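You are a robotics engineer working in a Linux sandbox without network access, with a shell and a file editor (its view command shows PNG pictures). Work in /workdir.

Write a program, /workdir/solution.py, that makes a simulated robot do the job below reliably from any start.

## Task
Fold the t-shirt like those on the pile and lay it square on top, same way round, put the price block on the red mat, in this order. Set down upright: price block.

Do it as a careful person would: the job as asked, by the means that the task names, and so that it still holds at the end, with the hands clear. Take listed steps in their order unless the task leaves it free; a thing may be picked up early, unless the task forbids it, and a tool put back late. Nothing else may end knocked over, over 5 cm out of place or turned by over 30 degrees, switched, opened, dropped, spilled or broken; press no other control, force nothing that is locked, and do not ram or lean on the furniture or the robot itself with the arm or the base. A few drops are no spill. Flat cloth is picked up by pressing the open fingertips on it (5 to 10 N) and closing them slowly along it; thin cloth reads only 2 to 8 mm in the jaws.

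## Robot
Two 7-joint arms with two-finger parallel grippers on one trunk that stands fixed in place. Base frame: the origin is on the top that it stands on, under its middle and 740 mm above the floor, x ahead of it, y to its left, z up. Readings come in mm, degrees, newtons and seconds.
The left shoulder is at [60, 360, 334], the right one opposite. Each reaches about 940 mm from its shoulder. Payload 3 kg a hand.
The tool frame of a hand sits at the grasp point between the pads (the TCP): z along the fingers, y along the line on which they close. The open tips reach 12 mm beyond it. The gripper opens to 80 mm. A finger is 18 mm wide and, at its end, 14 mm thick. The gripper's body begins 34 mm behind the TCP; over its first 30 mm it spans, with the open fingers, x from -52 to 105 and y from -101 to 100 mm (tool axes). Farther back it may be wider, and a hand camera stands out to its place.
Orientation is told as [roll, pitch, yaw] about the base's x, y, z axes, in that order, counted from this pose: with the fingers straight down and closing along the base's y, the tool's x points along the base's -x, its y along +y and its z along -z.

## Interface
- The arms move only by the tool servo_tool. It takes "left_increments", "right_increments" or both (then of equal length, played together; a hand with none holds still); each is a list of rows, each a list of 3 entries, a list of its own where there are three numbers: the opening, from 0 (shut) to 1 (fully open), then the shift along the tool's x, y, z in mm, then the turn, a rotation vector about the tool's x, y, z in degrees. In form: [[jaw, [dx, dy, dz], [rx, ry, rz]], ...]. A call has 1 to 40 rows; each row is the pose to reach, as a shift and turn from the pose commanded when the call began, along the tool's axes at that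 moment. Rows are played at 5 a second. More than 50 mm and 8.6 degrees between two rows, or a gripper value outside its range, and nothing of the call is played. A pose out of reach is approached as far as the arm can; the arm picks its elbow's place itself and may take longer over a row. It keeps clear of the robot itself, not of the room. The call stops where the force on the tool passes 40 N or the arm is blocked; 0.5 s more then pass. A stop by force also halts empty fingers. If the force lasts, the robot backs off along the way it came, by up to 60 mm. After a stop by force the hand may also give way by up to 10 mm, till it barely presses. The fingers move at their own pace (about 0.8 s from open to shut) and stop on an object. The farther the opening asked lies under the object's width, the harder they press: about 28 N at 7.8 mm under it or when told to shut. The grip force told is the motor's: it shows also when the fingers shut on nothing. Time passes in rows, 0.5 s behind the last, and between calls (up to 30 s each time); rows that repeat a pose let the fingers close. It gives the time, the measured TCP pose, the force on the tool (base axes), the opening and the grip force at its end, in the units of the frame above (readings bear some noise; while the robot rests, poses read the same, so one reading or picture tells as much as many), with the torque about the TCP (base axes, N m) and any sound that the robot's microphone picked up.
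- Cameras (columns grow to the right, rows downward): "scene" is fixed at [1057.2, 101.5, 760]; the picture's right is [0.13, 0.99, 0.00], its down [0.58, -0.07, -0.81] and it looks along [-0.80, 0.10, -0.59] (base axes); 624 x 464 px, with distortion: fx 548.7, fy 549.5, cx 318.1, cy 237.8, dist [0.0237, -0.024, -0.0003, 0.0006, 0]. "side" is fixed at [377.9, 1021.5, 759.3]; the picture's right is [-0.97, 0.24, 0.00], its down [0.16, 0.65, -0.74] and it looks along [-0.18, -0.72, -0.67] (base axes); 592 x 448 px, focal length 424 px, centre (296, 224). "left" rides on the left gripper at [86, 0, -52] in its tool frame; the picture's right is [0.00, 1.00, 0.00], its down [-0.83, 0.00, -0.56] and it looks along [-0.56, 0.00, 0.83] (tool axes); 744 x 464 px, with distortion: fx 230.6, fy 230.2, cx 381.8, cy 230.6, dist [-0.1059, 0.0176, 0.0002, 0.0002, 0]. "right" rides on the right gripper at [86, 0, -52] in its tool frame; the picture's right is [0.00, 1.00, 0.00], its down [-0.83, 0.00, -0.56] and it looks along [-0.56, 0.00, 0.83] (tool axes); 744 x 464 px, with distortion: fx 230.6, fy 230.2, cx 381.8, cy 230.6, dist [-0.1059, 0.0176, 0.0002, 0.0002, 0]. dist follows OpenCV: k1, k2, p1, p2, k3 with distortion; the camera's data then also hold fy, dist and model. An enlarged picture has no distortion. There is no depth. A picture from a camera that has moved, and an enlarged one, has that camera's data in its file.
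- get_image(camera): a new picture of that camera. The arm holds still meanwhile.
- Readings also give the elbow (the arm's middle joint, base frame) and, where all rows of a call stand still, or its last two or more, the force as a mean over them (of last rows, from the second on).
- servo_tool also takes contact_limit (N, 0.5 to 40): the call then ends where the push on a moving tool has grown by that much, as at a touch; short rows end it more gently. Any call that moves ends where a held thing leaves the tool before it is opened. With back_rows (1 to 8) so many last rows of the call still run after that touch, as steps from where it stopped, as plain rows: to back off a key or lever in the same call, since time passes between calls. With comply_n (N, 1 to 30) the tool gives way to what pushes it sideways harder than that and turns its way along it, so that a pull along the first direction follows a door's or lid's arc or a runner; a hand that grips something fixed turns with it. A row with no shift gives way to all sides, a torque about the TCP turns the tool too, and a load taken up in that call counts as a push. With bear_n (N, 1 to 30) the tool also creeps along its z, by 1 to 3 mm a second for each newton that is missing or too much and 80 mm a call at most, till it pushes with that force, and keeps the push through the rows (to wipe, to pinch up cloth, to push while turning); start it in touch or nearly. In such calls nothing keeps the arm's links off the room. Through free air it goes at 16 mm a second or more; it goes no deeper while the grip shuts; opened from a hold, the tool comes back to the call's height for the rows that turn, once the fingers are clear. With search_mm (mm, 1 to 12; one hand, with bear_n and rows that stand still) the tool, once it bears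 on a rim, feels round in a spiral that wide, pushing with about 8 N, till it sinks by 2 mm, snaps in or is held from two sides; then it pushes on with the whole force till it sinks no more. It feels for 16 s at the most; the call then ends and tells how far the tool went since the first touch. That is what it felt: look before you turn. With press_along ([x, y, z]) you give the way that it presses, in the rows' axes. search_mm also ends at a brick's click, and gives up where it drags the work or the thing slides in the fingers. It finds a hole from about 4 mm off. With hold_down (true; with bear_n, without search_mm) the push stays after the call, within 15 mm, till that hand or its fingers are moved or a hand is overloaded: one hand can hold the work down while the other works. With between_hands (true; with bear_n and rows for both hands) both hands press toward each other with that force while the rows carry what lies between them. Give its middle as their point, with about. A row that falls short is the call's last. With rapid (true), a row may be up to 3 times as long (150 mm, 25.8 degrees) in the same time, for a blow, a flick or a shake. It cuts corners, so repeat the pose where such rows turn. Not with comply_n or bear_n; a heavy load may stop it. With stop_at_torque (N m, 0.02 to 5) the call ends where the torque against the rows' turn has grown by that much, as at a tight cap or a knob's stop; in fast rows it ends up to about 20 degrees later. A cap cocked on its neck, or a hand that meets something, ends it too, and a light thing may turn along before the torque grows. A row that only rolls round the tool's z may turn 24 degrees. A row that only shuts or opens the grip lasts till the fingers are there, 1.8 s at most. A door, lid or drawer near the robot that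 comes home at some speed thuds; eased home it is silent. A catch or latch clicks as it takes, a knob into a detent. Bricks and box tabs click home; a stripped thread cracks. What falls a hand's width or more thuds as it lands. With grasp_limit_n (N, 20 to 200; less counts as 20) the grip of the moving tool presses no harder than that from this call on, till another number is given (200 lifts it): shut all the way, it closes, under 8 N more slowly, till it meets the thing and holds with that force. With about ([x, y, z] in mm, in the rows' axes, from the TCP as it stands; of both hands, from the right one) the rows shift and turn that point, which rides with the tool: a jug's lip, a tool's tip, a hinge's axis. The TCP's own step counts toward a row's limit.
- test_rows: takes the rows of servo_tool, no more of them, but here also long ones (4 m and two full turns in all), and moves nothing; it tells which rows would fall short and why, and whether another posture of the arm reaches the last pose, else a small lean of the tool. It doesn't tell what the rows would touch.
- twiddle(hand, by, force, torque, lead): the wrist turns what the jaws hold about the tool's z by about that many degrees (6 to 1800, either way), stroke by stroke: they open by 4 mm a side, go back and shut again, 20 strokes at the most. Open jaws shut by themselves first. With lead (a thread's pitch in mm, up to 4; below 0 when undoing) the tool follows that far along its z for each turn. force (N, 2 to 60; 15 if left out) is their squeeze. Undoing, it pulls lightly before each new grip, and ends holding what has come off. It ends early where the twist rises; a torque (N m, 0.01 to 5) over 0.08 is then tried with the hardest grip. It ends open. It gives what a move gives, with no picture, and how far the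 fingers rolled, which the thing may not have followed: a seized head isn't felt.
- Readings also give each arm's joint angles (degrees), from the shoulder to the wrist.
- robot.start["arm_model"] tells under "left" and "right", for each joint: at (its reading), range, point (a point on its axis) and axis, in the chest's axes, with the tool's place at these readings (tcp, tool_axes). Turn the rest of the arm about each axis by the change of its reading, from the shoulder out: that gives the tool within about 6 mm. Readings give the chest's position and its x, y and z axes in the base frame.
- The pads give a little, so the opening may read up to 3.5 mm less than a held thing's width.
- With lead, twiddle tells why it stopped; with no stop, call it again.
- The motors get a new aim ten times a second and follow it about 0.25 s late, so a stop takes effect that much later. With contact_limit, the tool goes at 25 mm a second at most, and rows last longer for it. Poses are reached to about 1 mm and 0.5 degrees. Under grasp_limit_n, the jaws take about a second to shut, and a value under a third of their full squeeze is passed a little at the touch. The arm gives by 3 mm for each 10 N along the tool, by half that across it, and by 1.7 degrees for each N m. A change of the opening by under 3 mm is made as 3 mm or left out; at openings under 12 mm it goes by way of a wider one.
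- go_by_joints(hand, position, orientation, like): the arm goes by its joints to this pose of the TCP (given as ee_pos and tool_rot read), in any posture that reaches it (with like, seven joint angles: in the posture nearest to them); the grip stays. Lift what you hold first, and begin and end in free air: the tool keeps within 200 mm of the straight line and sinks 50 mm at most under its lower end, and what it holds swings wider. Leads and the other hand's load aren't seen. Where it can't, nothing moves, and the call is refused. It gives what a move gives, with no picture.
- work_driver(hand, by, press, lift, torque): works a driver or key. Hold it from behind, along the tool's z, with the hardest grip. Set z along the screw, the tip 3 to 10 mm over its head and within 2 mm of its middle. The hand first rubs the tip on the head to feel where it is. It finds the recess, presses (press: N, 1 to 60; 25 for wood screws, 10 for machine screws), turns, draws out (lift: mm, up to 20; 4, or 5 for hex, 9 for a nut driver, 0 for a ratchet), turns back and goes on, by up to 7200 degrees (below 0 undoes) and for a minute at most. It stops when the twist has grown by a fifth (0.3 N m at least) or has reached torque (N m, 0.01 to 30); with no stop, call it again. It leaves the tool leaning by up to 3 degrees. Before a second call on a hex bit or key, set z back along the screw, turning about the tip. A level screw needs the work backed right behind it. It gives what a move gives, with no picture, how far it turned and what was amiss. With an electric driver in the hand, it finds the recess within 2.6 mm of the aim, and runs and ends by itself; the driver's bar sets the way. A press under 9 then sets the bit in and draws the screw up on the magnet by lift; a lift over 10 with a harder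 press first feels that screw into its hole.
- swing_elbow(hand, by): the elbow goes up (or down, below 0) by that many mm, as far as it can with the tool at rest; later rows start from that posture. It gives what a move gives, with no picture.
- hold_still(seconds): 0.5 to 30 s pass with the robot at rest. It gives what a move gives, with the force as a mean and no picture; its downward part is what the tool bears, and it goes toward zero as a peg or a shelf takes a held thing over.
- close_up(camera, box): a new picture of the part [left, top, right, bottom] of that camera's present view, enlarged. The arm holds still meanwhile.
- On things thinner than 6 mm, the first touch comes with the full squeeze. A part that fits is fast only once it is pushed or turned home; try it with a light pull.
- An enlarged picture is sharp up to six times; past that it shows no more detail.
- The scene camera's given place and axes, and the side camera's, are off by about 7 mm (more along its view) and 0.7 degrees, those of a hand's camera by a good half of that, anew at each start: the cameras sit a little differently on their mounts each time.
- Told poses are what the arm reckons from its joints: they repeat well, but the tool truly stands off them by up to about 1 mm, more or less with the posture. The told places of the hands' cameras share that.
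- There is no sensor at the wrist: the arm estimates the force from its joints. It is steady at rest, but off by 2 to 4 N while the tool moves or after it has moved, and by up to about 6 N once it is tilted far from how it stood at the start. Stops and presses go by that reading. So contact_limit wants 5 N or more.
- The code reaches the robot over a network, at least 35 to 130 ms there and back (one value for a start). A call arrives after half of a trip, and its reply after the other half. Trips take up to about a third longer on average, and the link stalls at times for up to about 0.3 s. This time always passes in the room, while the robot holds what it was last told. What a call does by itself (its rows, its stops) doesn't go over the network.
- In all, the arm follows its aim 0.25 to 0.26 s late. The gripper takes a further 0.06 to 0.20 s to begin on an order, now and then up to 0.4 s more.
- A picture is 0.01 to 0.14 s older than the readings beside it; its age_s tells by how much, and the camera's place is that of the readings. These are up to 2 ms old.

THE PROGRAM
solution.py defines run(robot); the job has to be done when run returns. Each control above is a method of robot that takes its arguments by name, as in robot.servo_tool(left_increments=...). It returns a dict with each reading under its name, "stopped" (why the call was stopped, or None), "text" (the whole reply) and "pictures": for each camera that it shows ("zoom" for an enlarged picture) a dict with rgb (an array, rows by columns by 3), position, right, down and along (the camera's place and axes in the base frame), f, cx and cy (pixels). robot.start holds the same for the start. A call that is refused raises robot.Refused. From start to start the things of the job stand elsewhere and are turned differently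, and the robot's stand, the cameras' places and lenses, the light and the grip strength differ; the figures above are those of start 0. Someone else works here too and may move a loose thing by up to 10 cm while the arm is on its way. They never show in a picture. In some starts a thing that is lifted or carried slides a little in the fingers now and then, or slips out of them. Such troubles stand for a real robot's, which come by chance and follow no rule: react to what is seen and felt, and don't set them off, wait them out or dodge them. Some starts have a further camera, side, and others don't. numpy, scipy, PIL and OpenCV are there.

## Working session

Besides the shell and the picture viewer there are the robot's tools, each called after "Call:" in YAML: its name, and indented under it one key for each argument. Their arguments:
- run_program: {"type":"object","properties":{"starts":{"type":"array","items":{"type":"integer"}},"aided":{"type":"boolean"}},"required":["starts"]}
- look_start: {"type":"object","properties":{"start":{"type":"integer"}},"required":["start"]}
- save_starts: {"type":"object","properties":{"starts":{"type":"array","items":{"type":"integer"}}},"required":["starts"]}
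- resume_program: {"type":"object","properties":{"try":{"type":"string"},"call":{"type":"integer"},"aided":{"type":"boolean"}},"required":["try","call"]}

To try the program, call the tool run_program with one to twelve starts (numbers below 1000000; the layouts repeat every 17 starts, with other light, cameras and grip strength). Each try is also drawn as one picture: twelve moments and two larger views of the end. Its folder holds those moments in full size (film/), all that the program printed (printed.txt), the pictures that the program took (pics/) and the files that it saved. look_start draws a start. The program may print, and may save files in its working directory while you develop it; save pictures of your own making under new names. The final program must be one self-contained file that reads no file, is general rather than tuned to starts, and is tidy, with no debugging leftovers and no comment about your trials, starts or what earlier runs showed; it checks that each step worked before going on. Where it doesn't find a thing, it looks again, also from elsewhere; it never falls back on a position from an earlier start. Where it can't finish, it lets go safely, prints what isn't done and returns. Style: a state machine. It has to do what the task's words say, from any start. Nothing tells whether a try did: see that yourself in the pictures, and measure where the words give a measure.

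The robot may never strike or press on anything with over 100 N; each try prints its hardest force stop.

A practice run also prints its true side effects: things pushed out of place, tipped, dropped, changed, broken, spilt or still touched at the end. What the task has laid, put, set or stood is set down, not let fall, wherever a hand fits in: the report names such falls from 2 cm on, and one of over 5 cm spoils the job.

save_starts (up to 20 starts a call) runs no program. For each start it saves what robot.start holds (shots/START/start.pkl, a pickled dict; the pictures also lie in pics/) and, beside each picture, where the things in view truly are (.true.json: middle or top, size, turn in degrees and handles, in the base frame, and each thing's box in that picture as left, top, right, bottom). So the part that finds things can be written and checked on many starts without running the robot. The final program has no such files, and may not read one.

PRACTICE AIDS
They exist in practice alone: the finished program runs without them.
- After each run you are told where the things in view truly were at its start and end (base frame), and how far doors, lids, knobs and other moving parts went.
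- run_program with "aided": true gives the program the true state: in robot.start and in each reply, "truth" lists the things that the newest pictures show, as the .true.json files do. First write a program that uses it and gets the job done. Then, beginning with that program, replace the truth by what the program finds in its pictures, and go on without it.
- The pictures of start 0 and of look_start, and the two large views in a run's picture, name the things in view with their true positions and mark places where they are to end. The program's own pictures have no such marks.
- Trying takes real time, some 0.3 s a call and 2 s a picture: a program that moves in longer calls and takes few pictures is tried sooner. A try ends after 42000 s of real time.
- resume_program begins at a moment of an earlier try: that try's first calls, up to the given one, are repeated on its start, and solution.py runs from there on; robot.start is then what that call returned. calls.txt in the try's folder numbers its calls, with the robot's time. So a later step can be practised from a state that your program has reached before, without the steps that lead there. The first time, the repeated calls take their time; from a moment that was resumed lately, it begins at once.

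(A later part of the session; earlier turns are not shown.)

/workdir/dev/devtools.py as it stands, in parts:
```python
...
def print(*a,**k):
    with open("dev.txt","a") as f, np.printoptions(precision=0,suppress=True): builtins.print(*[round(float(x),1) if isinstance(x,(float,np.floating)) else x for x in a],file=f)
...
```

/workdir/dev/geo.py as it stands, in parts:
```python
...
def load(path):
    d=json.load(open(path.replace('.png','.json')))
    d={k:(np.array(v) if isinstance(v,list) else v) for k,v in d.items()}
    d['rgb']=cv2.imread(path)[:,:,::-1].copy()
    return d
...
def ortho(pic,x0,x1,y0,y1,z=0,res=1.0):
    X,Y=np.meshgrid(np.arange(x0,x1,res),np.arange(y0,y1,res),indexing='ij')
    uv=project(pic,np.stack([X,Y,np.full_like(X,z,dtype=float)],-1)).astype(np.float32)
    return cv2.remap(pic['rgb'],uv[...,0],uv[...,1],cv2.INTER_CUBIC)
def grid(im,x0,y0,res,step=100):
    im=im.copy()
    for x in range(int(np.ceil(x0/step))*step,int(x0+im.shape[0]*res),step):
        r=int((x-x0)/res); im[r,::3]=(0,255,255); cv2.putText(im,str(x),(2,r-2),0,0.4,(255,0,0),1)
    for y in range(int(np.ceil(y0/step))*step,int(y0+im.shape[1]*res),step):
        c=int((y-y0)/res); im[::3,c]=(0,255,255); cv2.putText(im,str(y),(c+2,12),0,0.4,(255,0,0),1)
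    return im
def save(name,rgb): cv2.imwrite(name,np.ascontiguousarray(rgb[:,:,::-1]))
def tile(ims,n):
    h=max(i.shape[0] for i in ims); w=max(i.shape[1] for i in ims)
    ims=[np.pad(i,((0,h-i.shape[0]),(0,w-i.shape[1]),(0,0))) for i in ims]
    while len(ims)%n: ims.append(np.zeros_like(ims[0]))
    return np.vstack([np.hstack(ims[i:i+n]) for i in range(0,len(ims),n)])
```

```bash
cd /workdir && for s in 0 1 2 3; do echo "=== $s"; grep -v '^  #' runs/031_start$s/dev.txt | cut -c1-230 | grep -v '^  T\|^  truth' | head -80; done
```

```text
=== 0
STATE survey call 0
PLAN feel_front_edge 35 {'l': 0}
edge seen 438.0 felt 432.2 True
STATE lift_sleeve call 20
LIFT right [132.  -1.] sleeve3(34) 0
PLAN lift 24 {'r': 0}
STATE take_tip call 27
PLAN see_tips 23 {'l': 0}
TIPS holder sleeve3(20) [[400, -179, 267], [417, -147, 270]] took [ 400. -180.  267.] sleeve2(20)
PLAN spin 35 {'r': 1}
PLAN see_tips 23 {'l': 0}
MATCH [321. -79. 267.] [[323, -70, 261], [293, -85, 264]] took [324. -71. 261.] sleeve2(18)
PLAN take_tip 35 {'l': 2}
STATE spread_hem call 41
PLAN spread_hem 35 {'l': 1, 'r': 1}
STATE lay_flat call 46
hem [array([190., 134.]), array([ 204., -166.])] 270 300.3 81368.0 None
PLAN lay_flat 0 {'l': 0, 'r': 4} l.joint4=0@[213, 111, 65] r.joint4=2@[224, -143, 65]
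STATE measure_shirt call 58
flat [67. 13.] -3.5 301.0 310.0 403.7
STATE fold_left_side call 62
PLAN fold_side 20 {'r': 16, 'l': 4} between=24@[479, -55, 121]
STATE fold_right_side call 70
PLAN fold_side 22 {'l': 16, 'r': 16} between=23@[95, -139, 22]
SETBACK fold_right_side the fingers shut on nothing
STATE fold_right_side call 82
PLAN fold_side 29 {'l': 16, 'r': 16}
STATE fold_in_half call 89
strip [47.  7.] -4.2 417.6 [60. 71. 69. 72. 74. 75. 77. 78. 83. 83. 86. 82.] [58. 69. 70. 74. 73. 77. 76. 75. 75. 74. 72. 69.]
PLAN fold_in_half 22 {'l': 8, 'r': 9} between=21@[537, 42, 182]
STATE check_packet call 102
packet [343.  -9.] -3.5 242.4 165.1 [-81.  80.] full 82.8 sun [-0. 13.] 2272.0 creased 9.3
STATE clear_front call 106
slab [ 95. 568.] 12.9
PLAN move_block 35 {'l': 6}
block [301. 683.] -18.5 56.9 27.6 again (array([299., 684.]), np.float64(-18.5), np.float64(55.666103826842324), np.float64(27.847413169457468))
STATE clear_front call 121
slab [ 94. 569.] 12.5
STATE slide_tray_out call 128
slab [ 94. 568.] 13.1
PLAN slide_tray_out 21 {'l': 66}
STATE slide_tray_out call 133
slab [140. 559.] 16.2
STATE fetch_tray call 136
PLAN ferry 33 {'l': 0}
slab [375. 228.] -0.1
STATE load_tray call 151
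PLAN load_tray 21 {'l': 31, 'r': 3} between=20@[487, 53, 39]
REFUSED it found no way there; nothing moved right [ -0. -27.   0. 142.   0.  65.  -0.] [  6.  57.  21.  86.   9.  95. -63.]
REFUSED it found no way there; nothing moved right [ -0. -27.   0. 142.   0.  65.  -0.] [  6.  57.  21.  86.   9.  95. -63.]
packet [346. 233.] 4.5 268.1 187.1 [-92.  87.] full 71.5 sun [-19.  11.] 2348.0 creased 2.4
STATE return_tray call 170
PLAN ferry 35 {'l': 0}
STATE push_tray_home call 183
PLAN push_tray_home 35 {'l': 0}
STATE square_shirt call 187
offset [-61.   2.]
PLAN square_shirt -117 {'l': 1} l.back=-4@[139, 631, 177] l.joint4=0@[139, 631, 177]
SETBACK square_shirt the arms have no room for the move
END
=== 1
STATE survey call 0
PLAN feel_front_edge 35 {'l': 0}
edge seen 441.0 felt 432.0 True
STATE lift_sleeve call 20
LIFT right [148. 125.] sleeve3(31) 0
PLAN lift 35 {'r': 0}
STATE take_tip call 27
PLAN see_tips 25 {'l': 0}
TIPS holder sleeve3(19) [[394, -206, 277], [427, -150, 277]] took [ 427. -151.  278.] hem1(13)
PLAN spin 35 {'r': 0}
PLAN see_tips 25 {'l': 0}
MATCH [410. -90. 278.] [[428, -87, 271], [426, -152, 277]] took [428. -87. 272.] hem1(4)
PLAN take_tip 35 {'l': 1}
STATE spread_hem call 41
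PLAN spread_hem 35 {'l': 0, 'r': 1}
STATE lay_flat call 46
hem [array([180., 115.]), array([ 220., -107.])] 234 225.6 74276.0 1412.0
SETBACK lay_flat the hem does not lie free
STATE start_over call 52
LIFT left [ 217. -103.] hem0(159) 1
PLAN lift 35 {'l': 5}
STATE take_tip call 58
PLAN see_tips 24 {'r': 0}
TIPS holder sleeve2(195) [[432, 126, 281], [421, 79, 350]] took [432. 126. 281.] hem0(6)
PLAN spin 35 {'l': 0}
PLAN see_tips 24 {'r': 0}
MATCH [312.  65. 281.] [[349, 80, 269]] took [349.  81. 269.] hem0(14)
PLAN take_tip 35 {'r': 3}
STATE spread_hem call 73
PLAN spread_hem 25 {'l': 6, 'r': 6}
PLAN hang_from 35 {'r': 0}
STATE take_tip call 76
PLAN see_tips 23 {'l': 0}
TIPS holder hem0(1) [[370, -59, 241], [332, -141, 244], [330, -75, 247], [359, -98, 247]] took [ 332. -141.  245.] sleeve2(24)
PLAN spin 35 {'r': 0}
PLAN see_tips 24 {'l': 0}
MATCH [ 360. -131.  245.] [[384, -103, 238], [397, -92, 238]] took [ 384. -103.  238.] sleeve2(22)
PLAN take_tip 35 {'l': 4}
STATE spread_hem call 90
PLAN spread_hem 23 {'l': 10, 'r': 1}
PLAN hang_from 35 {'r': 0}
STATE take_tip call 96
PLAN see_tips 24 {'l': 0}
TIPS holder hem0(1) [[395, -82, 233], [385, -155, 242]] took [ 386. -155.  242.] sleeve2(66)
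PLAN spin 35 {'r': 0}
PLAN see_tips 24 {'l': 0}
MATCH [ 335. -104.  242.] [[355, -56, 241], [355, -103, 241], [353, -74, 241], [336, -181, 247], [312, -86, 247], [344, -157, 247], [291, -171, 262]] took [ 355. -103.  242.] sleeve2(71)
PLAN take_tip 35 {'l': 0}
STATE spread_hem call 110
PLAN spread_hem 35 {'l': 1, 'r': 0}
PLAN hang_from 35 {'r': 0}
STATE take_tip call 116
PLAN see_tips 24 {'l': 0}
TIPS holder hem0(2) [[359, -72, 239], [357, -138, 239], [368, -102, 242], [329, -116, 245], [317, -189, 257]] took [ 329. -117.  245.] sleeve2(51)
PLAN spin 35 {'r': 0}
PLAN see_tips 24 {'l': 0}
MATCH [ 367. -114.  245.] [[417, -83, 236], [380, -128, 236], [394, -103, 236], [347, -150, 236]] took [ 381. -129.  236.] sleeve2(54)
PLAN take_tip 35 {'l': 0}
STATE spread_hem call 130
PLAN spread_hem 35 {'l': 1, 'r': 1}
PLAN hang_from 35 {'r': 0}
END
=== 2
STATE survey call 0
PLAN feel_front_edge 35 {'l': 0}
edge seen 438.0 felt 432.0 True
STATE lift_sleeve call 20
LIFT right [102. 131.] sleeve3(31) 0
PLAN lift 27 {'r': 15}
STATE take_tip call 27
PLAN see_tips 25 {'l': 0}
TIPS holder sleeve3(16) [[414, -168, 265], [413, -141, 265], [349, -203, 277]] took [ 413. -142.  265.] hem1(41)
PLAN spin 35 {'r': 0}
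PLAN see_tips 25 {'l': 0}
MATCH [ 398. -101.  265.] [[421, -129, 265], [378, -197, 283]] took [ 422. -129.  265.] hem1(9)
PLAN take_tip 35 {'l': 0}
STATE spread_hem call 41
PLAN spread_hem 35 {'l': 1, 'r': 0}
STATE lay_flat call 46
hem [array([188., 114.]), array([ 282., -136.])] 240 267.1 70224.0 None
PLAN lay_flat 6 {'l': 0, 'r': 0} l.joint4=5@[216, 100, 64] r.joint4=8@[99, -133, 44]
STATE measure_shirt call 59
flat [57. 82.] -27.3 143.0 300.0 419.4
SETBACK measure_shirt the shirt lies with its print up
STATE start_over call 65
LIFT left [ 86. -44.] sleeve2(203) 1
PLAN lift 20 {'l': 8}
STATE take_tip call 71
PLAN see_tips 24 {'r': 0}
TIPS holder sleeve2(188) [[416, 119, 274]] took [417. 119. 275.] hem0(27)
PLAN spin 35 {'l': 0}
PLAN see_tips 24 {'r': 0}
MATCH [368.  73. 275.] [[383, 53, 262], [248, 192, 331]] took [383.  53. 262.] hem0(50)
PLAN take_tip 35 {'r': 1}
STATE spread_hem call 86
PLAN spread_hem 35 {'l': 0, 'r': 0}
PLAN hang_from 35 {'r': 0}
STATE take_tip call 89
PLAN see_tips 24 {'l': 0}
TIPS holder hem0(89) [[338, -140, 218], [360, -122, 218], [363, -177, 218], [369, -155, 218], [331, -170, 221], [326, -207, 224], [306, -146, 227], [299, -207, 230], [285, -253, 233]] took [ 339. -140.  218.] sleeve2(35)
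PLAN spin 35 {'r': 0}
PLAN see_tips 24 {'l': 0}
MATCH [ 344. -131.  218.] [[322, -155, 221], [340, -131, 221], [320, -204, 221], [327, -181, 221], [346, -98, 224], [294, -219, 224]] took [ 340. -132.  221.] sleeve2(34)
PLAN take_tip 35 {'l': 3}
STATE spread_hem call 103
PLAN spread_hem 33 {'l': 5, 'r': 0}
STATE lay_flat call 108
hem [array([356., 245.]), array([166.,  49.])] 180 273.0 59400.0 None
SETBACK lay_flat the hem does not lie free
END
=== 3
STATE survey call 0
PLAN feel_front_edge 35 {'l': 0}
edge seen 436.0 felt 431.6 True
STATE lift_sleeve call 20
LIFT right [92. 71.] sleeve3(33) 0
PLAN lift 30 {'r': 32}
STATE take_tip call 27
PLAN see_tips 24 {'l': 0}
TIPS holder sleeve3(17) [[373, -137, 256], [378, -205, 274]] took [ 373. -138.  256.] sleeve2(12)
PLAN take_tip 35 {'l': 0}
STATE spread_hem call 35
PLAN spread_hem 35 {'l': 1, 'r': 1}
STATE lay_flat call 40
hem [array([216., 138.]), array([ 226., -162.])] 312 300.2 78992.0 1376.0
PLAN lay_flat 5 {'l': 0, 'r': 4} l.joint4=5@[238, 116, 65] r.joint4=11@[93, -134, 32]
STATE measure_shirt call 52
flat [66. -1.] -0.2 311.0 315.0 394.0
STATE fold_left_side call 56
PLAN fold_side 20 {'r': 16, 'l': 4}
STATE fold_right_side call 64
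PLAN fold_side 20 {'l': 16, 'r': 12}
STATE fold_in_half call 74
strip [52. -8.] 0.2 406.2 [72. 75. 75. 77. 77. 77. 77. 76. 76. 76. 76. 72.] [75. 76. 76. 76. 76. 76. 78. 79. 79. 79. 77. 73.]
PLAN fold_in_half 32 {'l': 10, 'r': 11}
STATE check_packet call 87
packet [331. -15.] 1.0 239.1 161.7 [-79.  78.] full 82.6 sun [3. 6.] 2096.0 creased 12.6
STATE clear_front call 91
slab [171. 654.] 19.7
PLAN move_block 35 {'l': 60}
block [375. 688.] -63.5 55.5 26.0 again (array([373., 688.]), np.float64(-64.0), np.float64(54.627971049760106), np.float64(24.879560511003547))
STATE clear_front call 106
slab [171. 653.] 20.2
STATE slide_tray_out call 113
slab [170. 654.] 20.0
PLAN slide_tray_out 35 {'l': 30}
STATE slide_tray_out call 118
slab [215. 660.] 20.7
STATE fetch_tray call 121
PLAN ferry 35 {'l': 1}
slab [368. 220.] -0.2
STATE load_tray call 136
PLAN load_tray 21 {'l': 31, 'r': 3} between=21@[387, 58, 161]
REFUSED it found no way there; nothing moved right [ -0. -27.   0. 142.   0.  65.  -0.] [  7.  58.  22.  83.   6.  98. -64.]
REFUSED it found no way there; nothing moved right [ -0. -27.   0. 142.   0.  65.  -0.] [  7.  58.  22.  83.   6.  98. -64.]
packet [340. 222.] 0.0 252.0 174.0 [-87.  85.] full 76.8 sun [-15.   8.] 2340.0 creased 8.8
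STATE return_tray call 155
PLAN ferry 35 {'l': 0}
STATE push_tray_home call 168
PLAN push_tray_home 35 {'l': 0}
STATE square_shirt call 173
offset [-52.   2.]
PLAN square_shirt 35 {'l': 1}
STATE square_shirt call 183
offset [ 9. -1.]
PLAN square_shirt 35 {'l': 0}
SETBACK square_shirt the fingers shut on nothing
STATE square_shirt call 196
offset [12. -1.]
PLAN square_shirt 35 {'l': 0}
SETBACK square_shirt the fingers shut on nothing
STATE square_shirt call 209
offset [11. -1.]
PLAN square_shirt 35 {'l': 0}
SETBACK square_shirt the fingers shut on nothing
STATE square_shirt call 222
offset [12. -1.]
PLAN square_shirt 35 {'l': 0}
SETBACK square_shirt the fingers shut on nothing
END
```

```bash
cd /workdir && for s in 4 5 7 8; do echo "=== $s"; grep -v '^  #' runs/031_start$s/dev.txt | cut -c1-230 | grep -v '^  T\|^  truth' | head -80; done; cat dev/tops.py
```

```text
=== 4
STATE survey call 0
PLAN feel_front_edge 35 {'l': 0}
edge seen 434.0 felt 431.5 True
STATE lift_sleeve call 20
LIFT right [64. 67.] sleeve3(37) 0
PLAN lift 16 {'r': 28}
STATE take_tip call 27
PLAN see_tips 25 {'l': 0}
TIPS holder sleeve3(14) [[424, -97, 270], [384, -149, 270]] took [ 384. -149.  271.] sleeve2(19)
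PLAN spin 35 {'r': 0}
PLAN see_tips 25 {'l': 0}
MATCH [ 329. -118.  271.] [[348, -104, 262], [347, -41, 271]] took [ 348. -105.  262.] sleeve2(7)
PLAN take_tip 33 {'l': 4}
STATE spread_hem call 41
PLAN spread_hem 14 {'l': 11, 'r': 0} l.jerk5=14@[345, -2, 338]
STATE lay_flat call 46
hem [array([198., 140.]), array([ 210., -152.])] 252 292.2 79044.0 None
PLAN lay_flat 0 {'l': 0, 'r': 3} l.joint4=0@[222, 116, 65] r.joint4=7@[98, -134, 44]
STATE measure_shirt call 58
flat [58.  0.] 6.2 303.0 309.0 418.1
STATE fold_left_side call 62
PLAN fold_side 15 {'r': 16, 'l': 4} between=14@[369, 206, 22]
STATE fold_right_side call 70
PLAN fold_side 10 {'l': 16, 'r': 12} between=10@[200, 2, 121]
STATE fold_in_half call 82
strip [50. -6.] 7.6 420.5 [64. 78. 77. 79. 80. 79. 79. 76. 73. 75. 72. 68.] [70. 75. 79. 80. 78. 79. 80. 78. 79. 78. 76. 70.]
PLAN fold_in_half 22 {'l': 9, 'r': 8} between=22@[292, 94, 111]
STATE check_packet call 95
packet [341.  32.] 7.5 252.0 167.1 [-80.  80.] full 83.7 sun [-1.  2.] 2248.0 creased 9.9
SETBACK check_packet the shirt is not folded neatly
STATE start_over call 101
LIFT right [258. -50.] sleeve3(53) 2
PLAN lift 35 {'r': 5}
STATE take_tip call 108
PLAN see_tips 23 {'l': 0}
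TIPS holder sleeve3(96) [[427, -70, 302], [426, -91, 302]] took [427. -70. 302.] hem1(14)
PLAN take_tip 35 {'l': 1}
STATE spread_hem call 116
PLAN spread_hem 35 {'l': 0, 'r': 0}
PLAN hang_from 35 {'l': 0}
STATE take_tip call 119
PLAN see_tips 23 {'r': 0}
TIPS holder hem1(12) [[384, 97, 202]] took [384.  98. 203.] sleeve3(19)
PLAN take_tip 35 {'r': 0}
STATE take_tip call 128
PLAN see_tips 23 {'r': 0}
TIPS holder hem1(12) [[395, 101, 202], [383, 120, 202]] took [395. 101. 202.] sleeve3(10)
PLAN take_tip 35 {'r': 0}
STATE spread_hem call 137
PLAN spread_hem 35 {'l': 0, 'r': 1}
PLAN hang_from 35 {'r': 0}
STATE take_tip call 140
PLAN see_tips 23 {'l': 0}
TIPS holder sleeve3(35) [[318, -69, 176], [365, -117, 182], [261, -177, 200]] took [ 365. -118.  182.] sleeve2(15)
PLAN spin 35 {'r': 0}
PLAN see_tips 23 {'l': 0}
MATCH [ 340. -113.  182.] [[284, -124, 175], [342, -124, 184], [291, -180, 208]] took [ 343. -125.  185.] sleeve2(8)
PLAN take_tip 35 {'l': 1}
STATE spread_hem call 154
PLAN spread_hem 35 {'l': 1, 'r': 2}
STATE lay_flat call 159
hem [array([190., 206.]), array([148., -72.])] 270 281.2 84460.0 None
PLAN lay_flat -61 {'l': 8, 'r': 0} l.joint4=0@[214, 172, 68] r.joint4=7@[99, -134, 44]
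SETBACK lay_flat the arms have no room for the move
END
=== 5
STATE survey call 0
PLAN feel_front_edge 35 {'l': 0}
edge seen 482.0 felt 481.9 True
STATE lift_sleeve call 20
LIFT right [132.  18.] sleeve3(36) 0
PLAN lift 32 {'r': 0}
STATE take_tip call 27
PLAN see_tips 24 {'l': 0}
TIPS holder sleeve3(21) [[404, -172, 271], [424, -136, 271]] took [ 405. -173.  272.] sleeve2(16)
PLAN spin 35 {'r': 1}
PLAN see_tips 24 {'l': 0}
MATCH [319. -83. 272.] [[290, -97, 265], [309, -86, 265]] took [309. -87. 266.] sleeve2(21)
PLAN take_tip 35 {'l': 2}
STATE spread_hem call 41
PLAN spread_hem 34 {'l': 1, 'r': 1}
STATE lay_flat call 46
hem [array([184., 126.]), array([ 188., -144.])] 240 270.0 92504.0 None
PLAN lay_flat 1 {'l': 0, 'r': 3} l.joint4=1@[206, 104, 65] r.joint4=6@[209, -121, 64]
SETBACK lay_flat the fingers shut on nothing
STATE lay_flat call 59
hem [array([179., 126.]), array([ 189., -150.])] 246 276.2 93492.0 None
PLAN lay_flat -1 {'l': 0, 'r': 3} l.joint4=0@[201, 104, 65] r.joint4=4@[210, -127, 64]
STATE measure_shirt call 71
flat [116.  -2.] 0.2 303.0 311.0 392.0
STATE fold_left_side call 75
PLAN fold_side 26 {'r': 12, 'l': 0}
STATE fold_right_side call 83
PLAN fold_side 26 {'l': 12, 'r': 10}
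STATE fold_in_half call 92
strip [103.  -4.] 0.8 409.3 [69. 76. 78. 81. 81. 78. 78. 75. 75. 74. 72. 65.] [72. 77. 79. 80. 80. 79. 79. 80. 78. 77. 73.  0.]
PLAN fold_in_half 31 {'l': 7, 'r': 8}
STATE check_packet call 105
packet [397.  -7.] 1.0 223.6 166.5 [-81.  80.] full 91.1 sun [-10.   6.] 2328.0 creased 7.3
STATE clear_front call 109
slab [179. 574.] 18.0
STATE slide_tray_out call 115
slab [179. 574.] 17.8
PLAN slide_tray_out 20 {'l': 70}
STATE slide_tray_out call 120
slab [224. 568.] 21.6
STATE fetch_tray call 123
PLAN ferry 35 {'l': 0}
slab [420. 228.] 0.0
STATE load_tray call 138
PLAN load_tray 21 {'l': 25, 'r': 3} between=21@[487, 67, 58]
packet [389. 231.] 2.0 262.6 180.4 [-87.  84.] full 83.7 sun [-20.   2.] 2440.0 creased 5.7
STATE return_tray call 155
PLAN ferry 35 {'l': 0}
SETBACK return_tray the fingers do not hold the tray alone
END
=== 7
STATE survey call 0
PLAN feel_front_edge 35 {'l': 0}
edge seen 488.0 felt 481.8 True
STATE lift_sleeve call 20
LIFT right [138.  13.] sleeve3(34) 0
PLAN lift 32 {'r': 0}
STATE take_tip call 27
PLAN see_tips 26 {'l': 0}
TIPS holder sleeve3(21) [[425, -129, 267], [405, -168, 270]] took [ 405. -169.  270.] sleeve2(19)
PLAN spin 35 {'r': 1}
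PLAN see_tips 26 {'l': 0}
MATCH [324. -92. 270.] [[310, -90, 264], [284, -105, 267]] took [310. -90. 264.] sleeve2(25)
PLAN take_tip 35 {'l': 2}
STATE spread_hem call 41
PLAN spread_hem 34 {'l': 1, 'r': 1}
STATE lay_flat call 46
hem [array([184., 120.]), array([ 190., -152.])] 252 272.1 92656.0 None
PLAN lay_flat 3 {'l': 0, 'r': 4} l.joint4=4@[206, 98, 65] r.joint4=4@[211, -129, 64]
STATE measure_shirt call 58
flat [122.   6.] 2.1 297.0 306.0 400.7
STATE fold_left_side call 62
PLAN fold_side 27 {'r': 12, 'l': 0}
STATE fold_right_side call 70
PLAN fold_side 31 {'l': 11, 'r': 10}
STATE fold_in_half call 79
strip [105.  -6.] 4.6 413.9 [76. 79. 80. 82. 81. 80. 79. 78. 77. 77. 74. 67.] [77. 78. 81. 82. 81. 80. 80. 81. 82. 83. 84. 48.]
PLAN fold_in_half 22 {'l': 3, 'r': 8} between=21@[551, 98, 193]
STATE check_packet call 92
packet [395.  19.] 4.5 228.6 172.2 [-85.  83.] full 80.6 sun [3. 6.] 2240.0 creased 3.5
STATE clear_front call 96
slab [136. 561.] -21.9
STATE slide_tray_out call 102
slab [136. 561.] -21.9
PLAN slide_tray_out 35 {'l': 50}
STATE slide_tray_out call 107
slab [170. 529.] -20.9
STATE fetch_tray call 110
PLAN ferry 34 {'l': 0}
slab [421. 254.] 0.1
STATE load_tray call 125
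PLAN load_tray 22 {'l': 31, 'r': 3} between=21@[437, 93, 161]
REFUSED it found no way there; nothing moved right [ -0. -27.   0. 142.   0.  65.  -0.] [ 14.  74.  22.  52.   4. 113. -62.]
REFUSED it found no way there; nothing moved right [ -0. -27.   0. 142.   0.  65.  -0.] [ 14.  74.  22.  52.   4. 113. -62.]
packet [396. 261.] 0.0 242.0 182.0 [-91.  87.] full 85.5 sun [-9.  3.] 2232.0 creased 1.4
STATE return_tray call 144
PLAN ferry 35 {'l': 0}
STATE push_tray_home call 157
PLAN push_tray_home 35 {'l': 1}
STATE square_shirt call 161
offset [-38.   2.]
PLAN square_shirt -158 {'l': 3} l.joint4=0@[282, 543, 195] l.own=-6@[272, 526, 94]
SETBACK square_shirt the arms have no room for the move
END
=== 8
STATE survey call 0
PLAN feel_front_edge 35 {'l': 0}
edge seen 491.0 felt 481.9 True
STATE lift_sleeve call 22
LIFT right [150.  29.] sleeve3(33) 0
PLAN lift 35 {'r': 0}
STATE take_tip call 29
PLAN see_tips 24 {'l': 0}
TIPS holder sleeve3(20) [[391, -173, 270], [423, -127, 270]] took [ 392. -174.  271.] sleeve2(18)
PLAN spin 35 {'r': 1}
PLAN see_tips 25 {'l': 0}
MATCH [327. -93. 271.] [[290, -96, 268], [316, -86, 271]] took [317. -87. 271.] sleeve2(20)
PLAN take_tip 35 {'l': 2}
STATE spread_hem call 43
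PLAN spread_hem 34 {'l': 1, 'r': 1}
STATE lay_flat call 48
hem [array([182., 123.]), array([ 210., -169.])] 240 293.3 90092.0 None
PLAN lay_flat 1 {'l': 0, 'r': 3} l.joint4=1@[205, 103, 64] r.joint4=3@[229, -145, 65]
STATE measure_shirt call 60
flat [123.   8.] 0.0 295.0 303.0 390.0
STATE fold_left_side call 64
PLAN fold_side 34 {'r': 12, 'l': 0}
STATE fold_right_side call 72
PLAN fold_side 31 {'l': 11, 'r': 10}
STATE fold_in_half call 81
strip [106.  -8.] 5.7 408.4 [ 0. 76. 76. 81. 81. 80. 76. 72. 69. 65. 60. 52.] [73. 76. 78. 79. 79. 80. 82. 83. 85. 86. 86.  0.]
PLAN fold_in_half 22 {'l': 6, 'r': 5} between=21@[337, 84, 86]
SETBACK fold_in_half the fingers shut on nothing
STATE fold_in_half call 93
strip [110.  -7.] 4.8 403.7 [ 0. 76. 77. 80. 81. 80. 77. 76. 71. 69. 66. 57.] [73. 77. 78. 79. 78. 81. 82. 83. 84. 83. 82.  0.]
PLAN fold_in_half 30 {'l': 8, 'r': 7}
STATE check_packet call 106
packet [398.   3.] 6.0 223.3 172.3 [-81.  84.] full 88.0 sun [11.  3.] 2112.0 creased 7.4
STATE clear_front call 110
slab [213. 545.] -2.1
PLAN move_block 35 {'l': 146}
block [396. 601.] 74.5 54.7 25.5 again (array([395., 602.]), np.float64(74.0), np.float64(53.57583191325591), np.float64(24.348808347329083))
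STATE clear_front call 125
slab [213. 545.] -2.1
STATE slide_tray_out call 132
slab [212. 544.] -0.0
PLAN slide_tray_out 24 {'l': 70}
STATE slide_tray_out call 137
slab [255. 527.] 0.3
STATE fetch_tray call 140
PLAN ferry 35 {'l': 0}
slab [422. 238.] 0.0
STATE load_tray call 155
PLAN load_tray 23 {'l': 25, 'r': 3} between=22@[437, 82, 161]
packet [398. 241.] -1.5 233.4 179.7 [-88.  87.] full 85.8 sun [-4.  3.] 2288.0 creased 0.7
STATE return_tray call 172
PLAN ferry 35 {'l': 0}
STATE push_tray_home call 185
PLAN push_tray_home 35 {'l': 3}
STATE square_shirt call 189
offset [-42.   3.]
PLAN square_shirt 6 {'l': 1} l.joint4=6@[275, 545, 117]
STATE square_shirt call 199
offset [6. 3.]
STATE put_block call 204
PLAN move_block 35 {'l': 115}
block [433. 643.] 76.0 54.8 25.5 again (array([438., 657.]), np.float64(76.5), np.float64(52.58706720543432), np.float64(24.15489415004572))
STATE put_block call 217
PLAN move_block 35 {'l': 118}
block [410. 470.] 17.0 54.1 27.4 again (array([424., 473.]), np.float64(15.5), np.float64(57.59145809703955), np.float64(26.665683536528263))
STATE put_block call 231
END
"""tops.py RUN [k=v]: the straight-down wrist pictures of each start of a run, as top views"""
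import sys,glob
from geo import *
res=2.0; box=(0,540,-290,290); sel=None; n=None; z=0; only=None
for a in sys.argv[2:]: exec(a)
rows=[]
for d in sorted(glob.glob('/workdir/runs/'+sys.argv[1]+'_*')):
    if only and int(d.split('start')[-1]) not in only: continue
    fs=[f for f in sorted(glob.glob(d+'/pics/*_left.png')+glob.glob(d+'/pics/*_right.png'))]
    ps=[(f,load(f)) for f in fs]; ps=[(f,p) for f,p in ps if p['along'][2]<-0.98 and abs(p['position'][1])<150]
    if sel: ps=[ps[i] for i in sel if -len(ps)<=i<len(ps)]
    ims=[]
    for f,p in ps:
        im=grid(ortho(p,*box,z,res),box[0],box[2],res); cv2.putText(im,d.split('start')[-1]+' '+f.split('/')[-1][:3],(5,im.shape[0]-8),0,0.5,(255,0,255),2); ims.append(im)
    rows.append(ims)
m=max(map(len,rows))
save('/tmp/s.png',tile([im for r in rows for im in r+[np.zeros((2,2,3),np.uint8)]*(m-len(r))],n or m))
```

```bash
cd /workdir/dev && python3 tops.py 031 "only=[0,3,5,7,8]" "box=(20,560,-250,250)" "res=1.6" "sel=[2,3,4,5,6]" && python3 -c "
from PIL import Image; print(Image.open('/tmp/s.png').size)"
```

```text
(1565, 1690)
```

View /tmp/s.png

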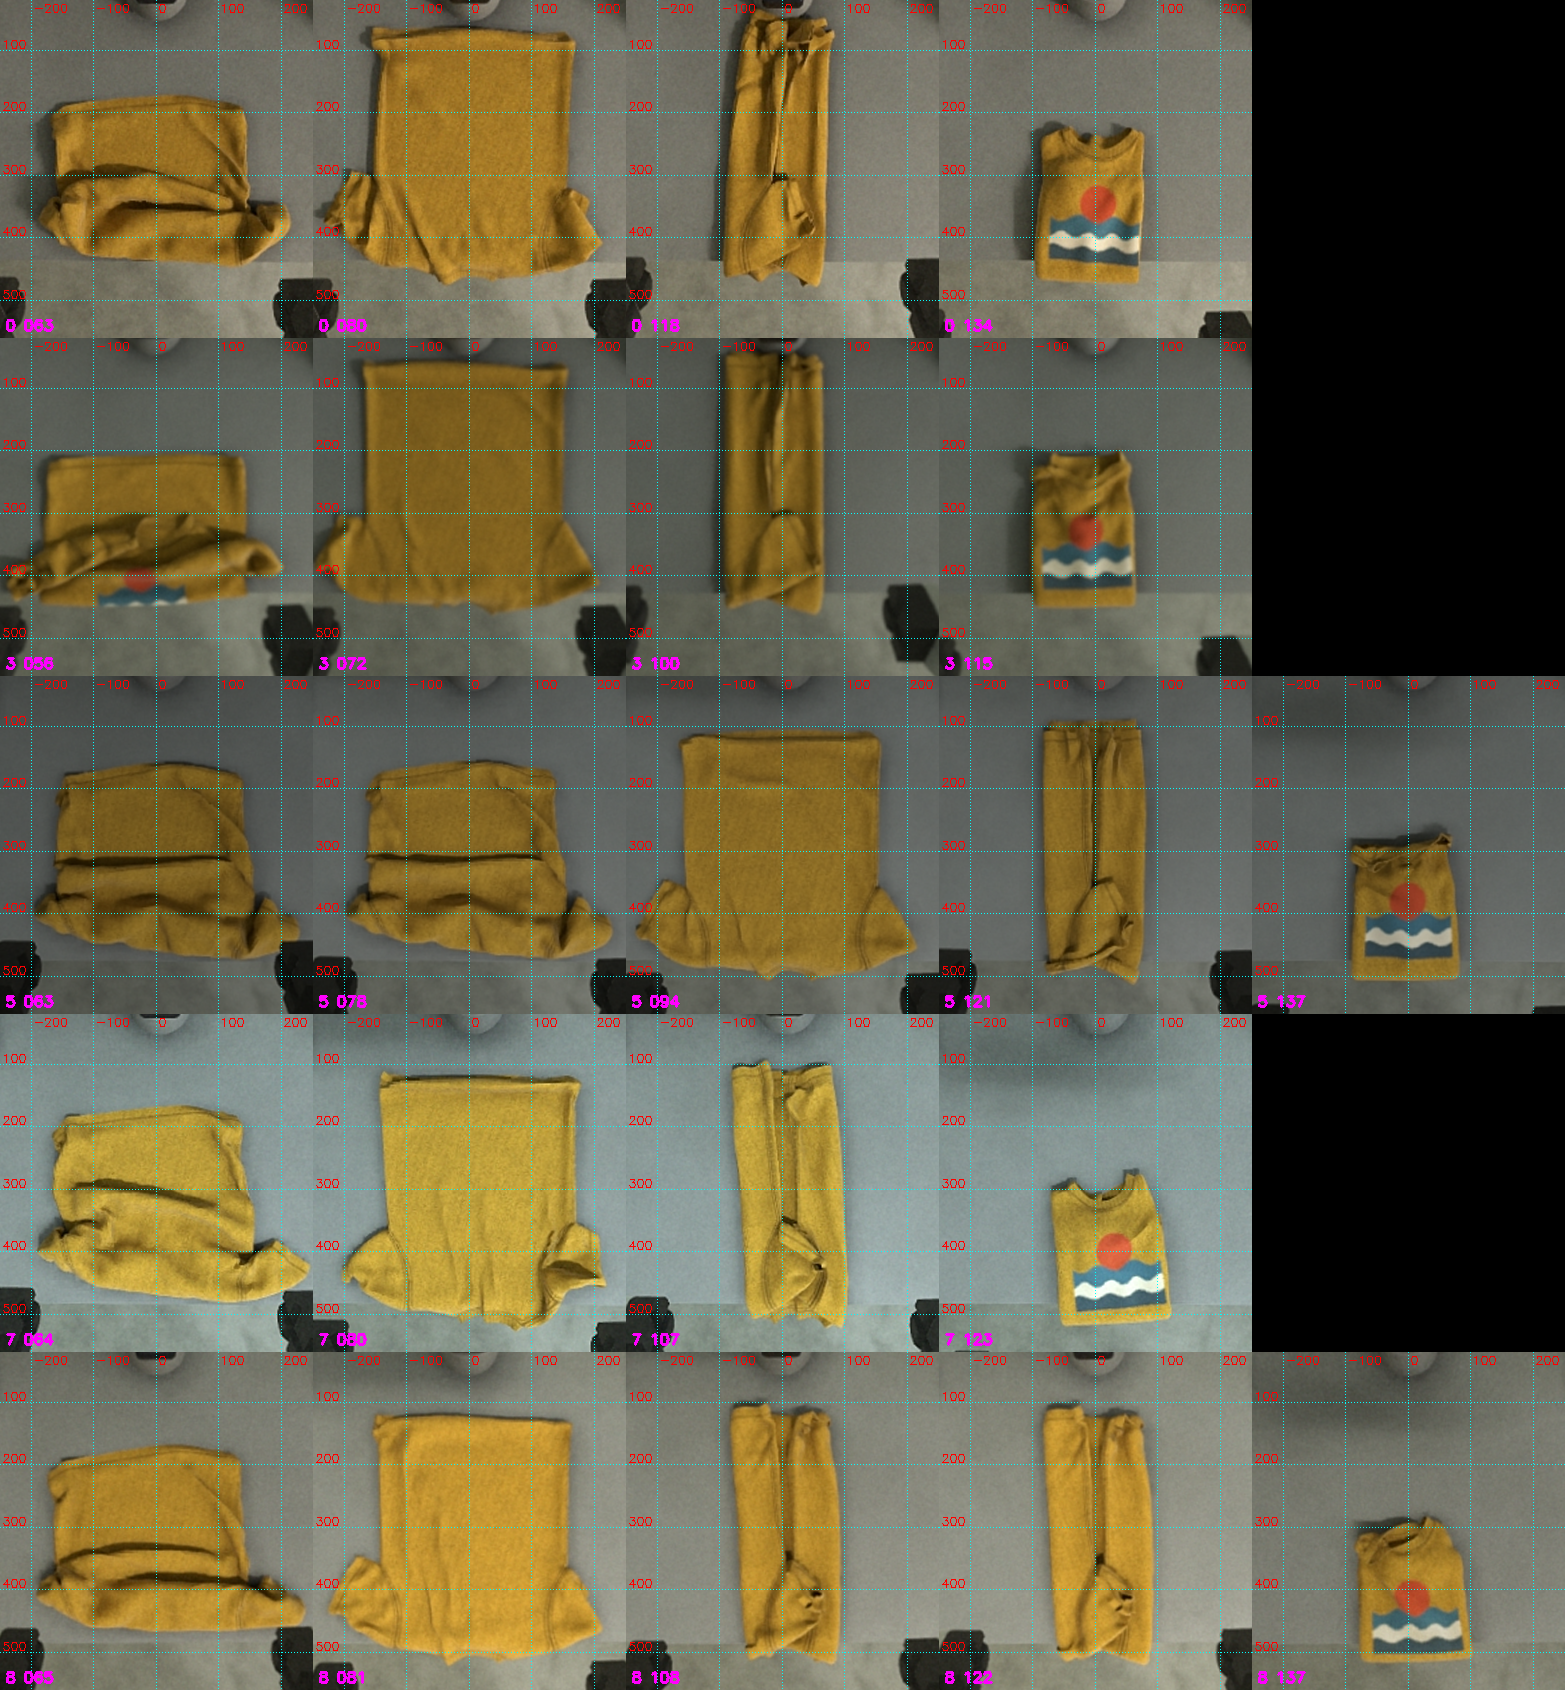

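```bash
cd /workdir/dev && cat geo.py | head -60 && cat > late.py <<'EOF'
"""late.py RUN: straight-down wrist pictures with the camera at y>150 after the fold, centred under the camera"""
import sys,glob
from geo import *
res=1.0; only=None; z=30; last=5; half=170; first=0
for a in sys.argv[2:]: exec(a)
rows=[]
for d in sorted(glob.glob('/workdir/runs/'+sys.argv[1]+'_*')):
    if only and int(d.split('start')[-1]) not in only: continue
    fs=[f for f in sorted(glob.glob(d+'/pics/*_left.png'))]
    ps=[(f,load(f)) for f in fs]; ps=[(f,p) for f,p in ps if p['along'][2]<-0.98 and p['position'][2]>400 and int(f.split('/')[-1][:3])>=first]
    ims=[]
    for f,p in ps[-last:]:
        x,y=p['position'][:2]; zz=z if y<400 else 75
        box=(x-half-40,x+half-20,y-half+20,y+half-20)
        im=grid(ortho(p,*box,zz,res),box[0],box[2],res); cv2.putText(im,d.split('start')[-1]+' '+f.split('/')[-1][:3],(5,im.shape[0]-8),0,0.5,(255,0,255),2); ims.append(im)
    rows.append(ims)
m=max(map(len,rows))
save('/tmp/s.png',tile([im for r in rows for im in r+[np.zeros((2,2,3),np.uint8)]*(m-len(r))],m))
EOF
python3 late.py 031 "only=[0,5,7,8,3]" "last=5"
```

```text
import cv2, numpy as np, json, pickle
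def load(path):
    d=json.load(open(path.replace('.png','.json')))
    d={k:(np.array(v) if isinstance(v,list) else v) for k,v in d.items()}
    d['rgb']=cv2.imread(path)[:,:,::-1].copy()
    return d
def project(pic,P):
    d=np.asarray(P,float)-pic['position']
    z=d@pic['along']; ok=z>1; z=np.where(ok,z,1)
    x=d@pic['right']/z; y=d@pic['down']/z
    r2=x*x+y*y
    if 'dist' in pic and pic['dist'] is not None:
        k1,k2,p1,p2,k3=pic['dist']
        ok&=r2<(8 if pic['f']<300 else 1.0)
        s=1+k1*r2+k2*r2**2+k3*r2**3
        x,y=x*s+2*p1*x*y+p2*(r2+2*x*x), y*s+p1*(r2+2*y*y)+2*p2*x*y
    u=pic['f']*x+pic['cx']; v=pic.get('fy',pic['f'])*y+pic['cy']
    return np.stack([np.where(ok,u,-1e4),np.where(ok,v,-1e4)],-1)
def ortho(pic,x0,x1,y0,y1,z=0,res=1.0):
    X,Y=np.meshgrid(np.arange(x0,x1,res),np.arange(y0,y1,res),indexing='ij')
    uv=project(pic,np.stack([X,Y,np.full_like(X,z,dtype=float)],-1)).astype(np.float32)
    return cv2.remap(pic['rgb'],uv[...,0],uv[...,1],cv2.INTER_CUBIC)
def grid(im,x0,y0,res,step=100):
    im=im.copy()
    for x in range(int(np.ceil(x0/step))*step,int(x0+im.shape[0]*res),step):
        r=int((x-x0)/res); im[r,::3]=(0,255,255); cv2.putText(im,str(x),(2,r-2),0,0.4,(255,0,0),1)
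    for y in range(int(np.ceil(y0/step))*step,int(y0+im.shape[1]*res),step):
        c=int((y-y0)/res); im[::3,c]=(0,255,255); cv2.putText(im,str(y),(c+2,12),0,0.4,(255,0,0),1)
    return im
def save(name,rgb): cv2.imwrite(name,np.ascontiguousarray(rgb[:,:,::-1]))
def tile(ims,n):
    h=max(i.shape[0] for i in ims); w=max(i.shape[1] for i in ims)
    ims=[np.pad(i,((0,h-i.shape[0]),(0,w-i.shape[1]),(0,0))) for i in ims]
    while len(ims)%n: ims.append(np.zeros_like(ims[0]))
    return np.vstack([np.hstack(ims[i:i+n]) for i in range(0,len(ims),n)])
```

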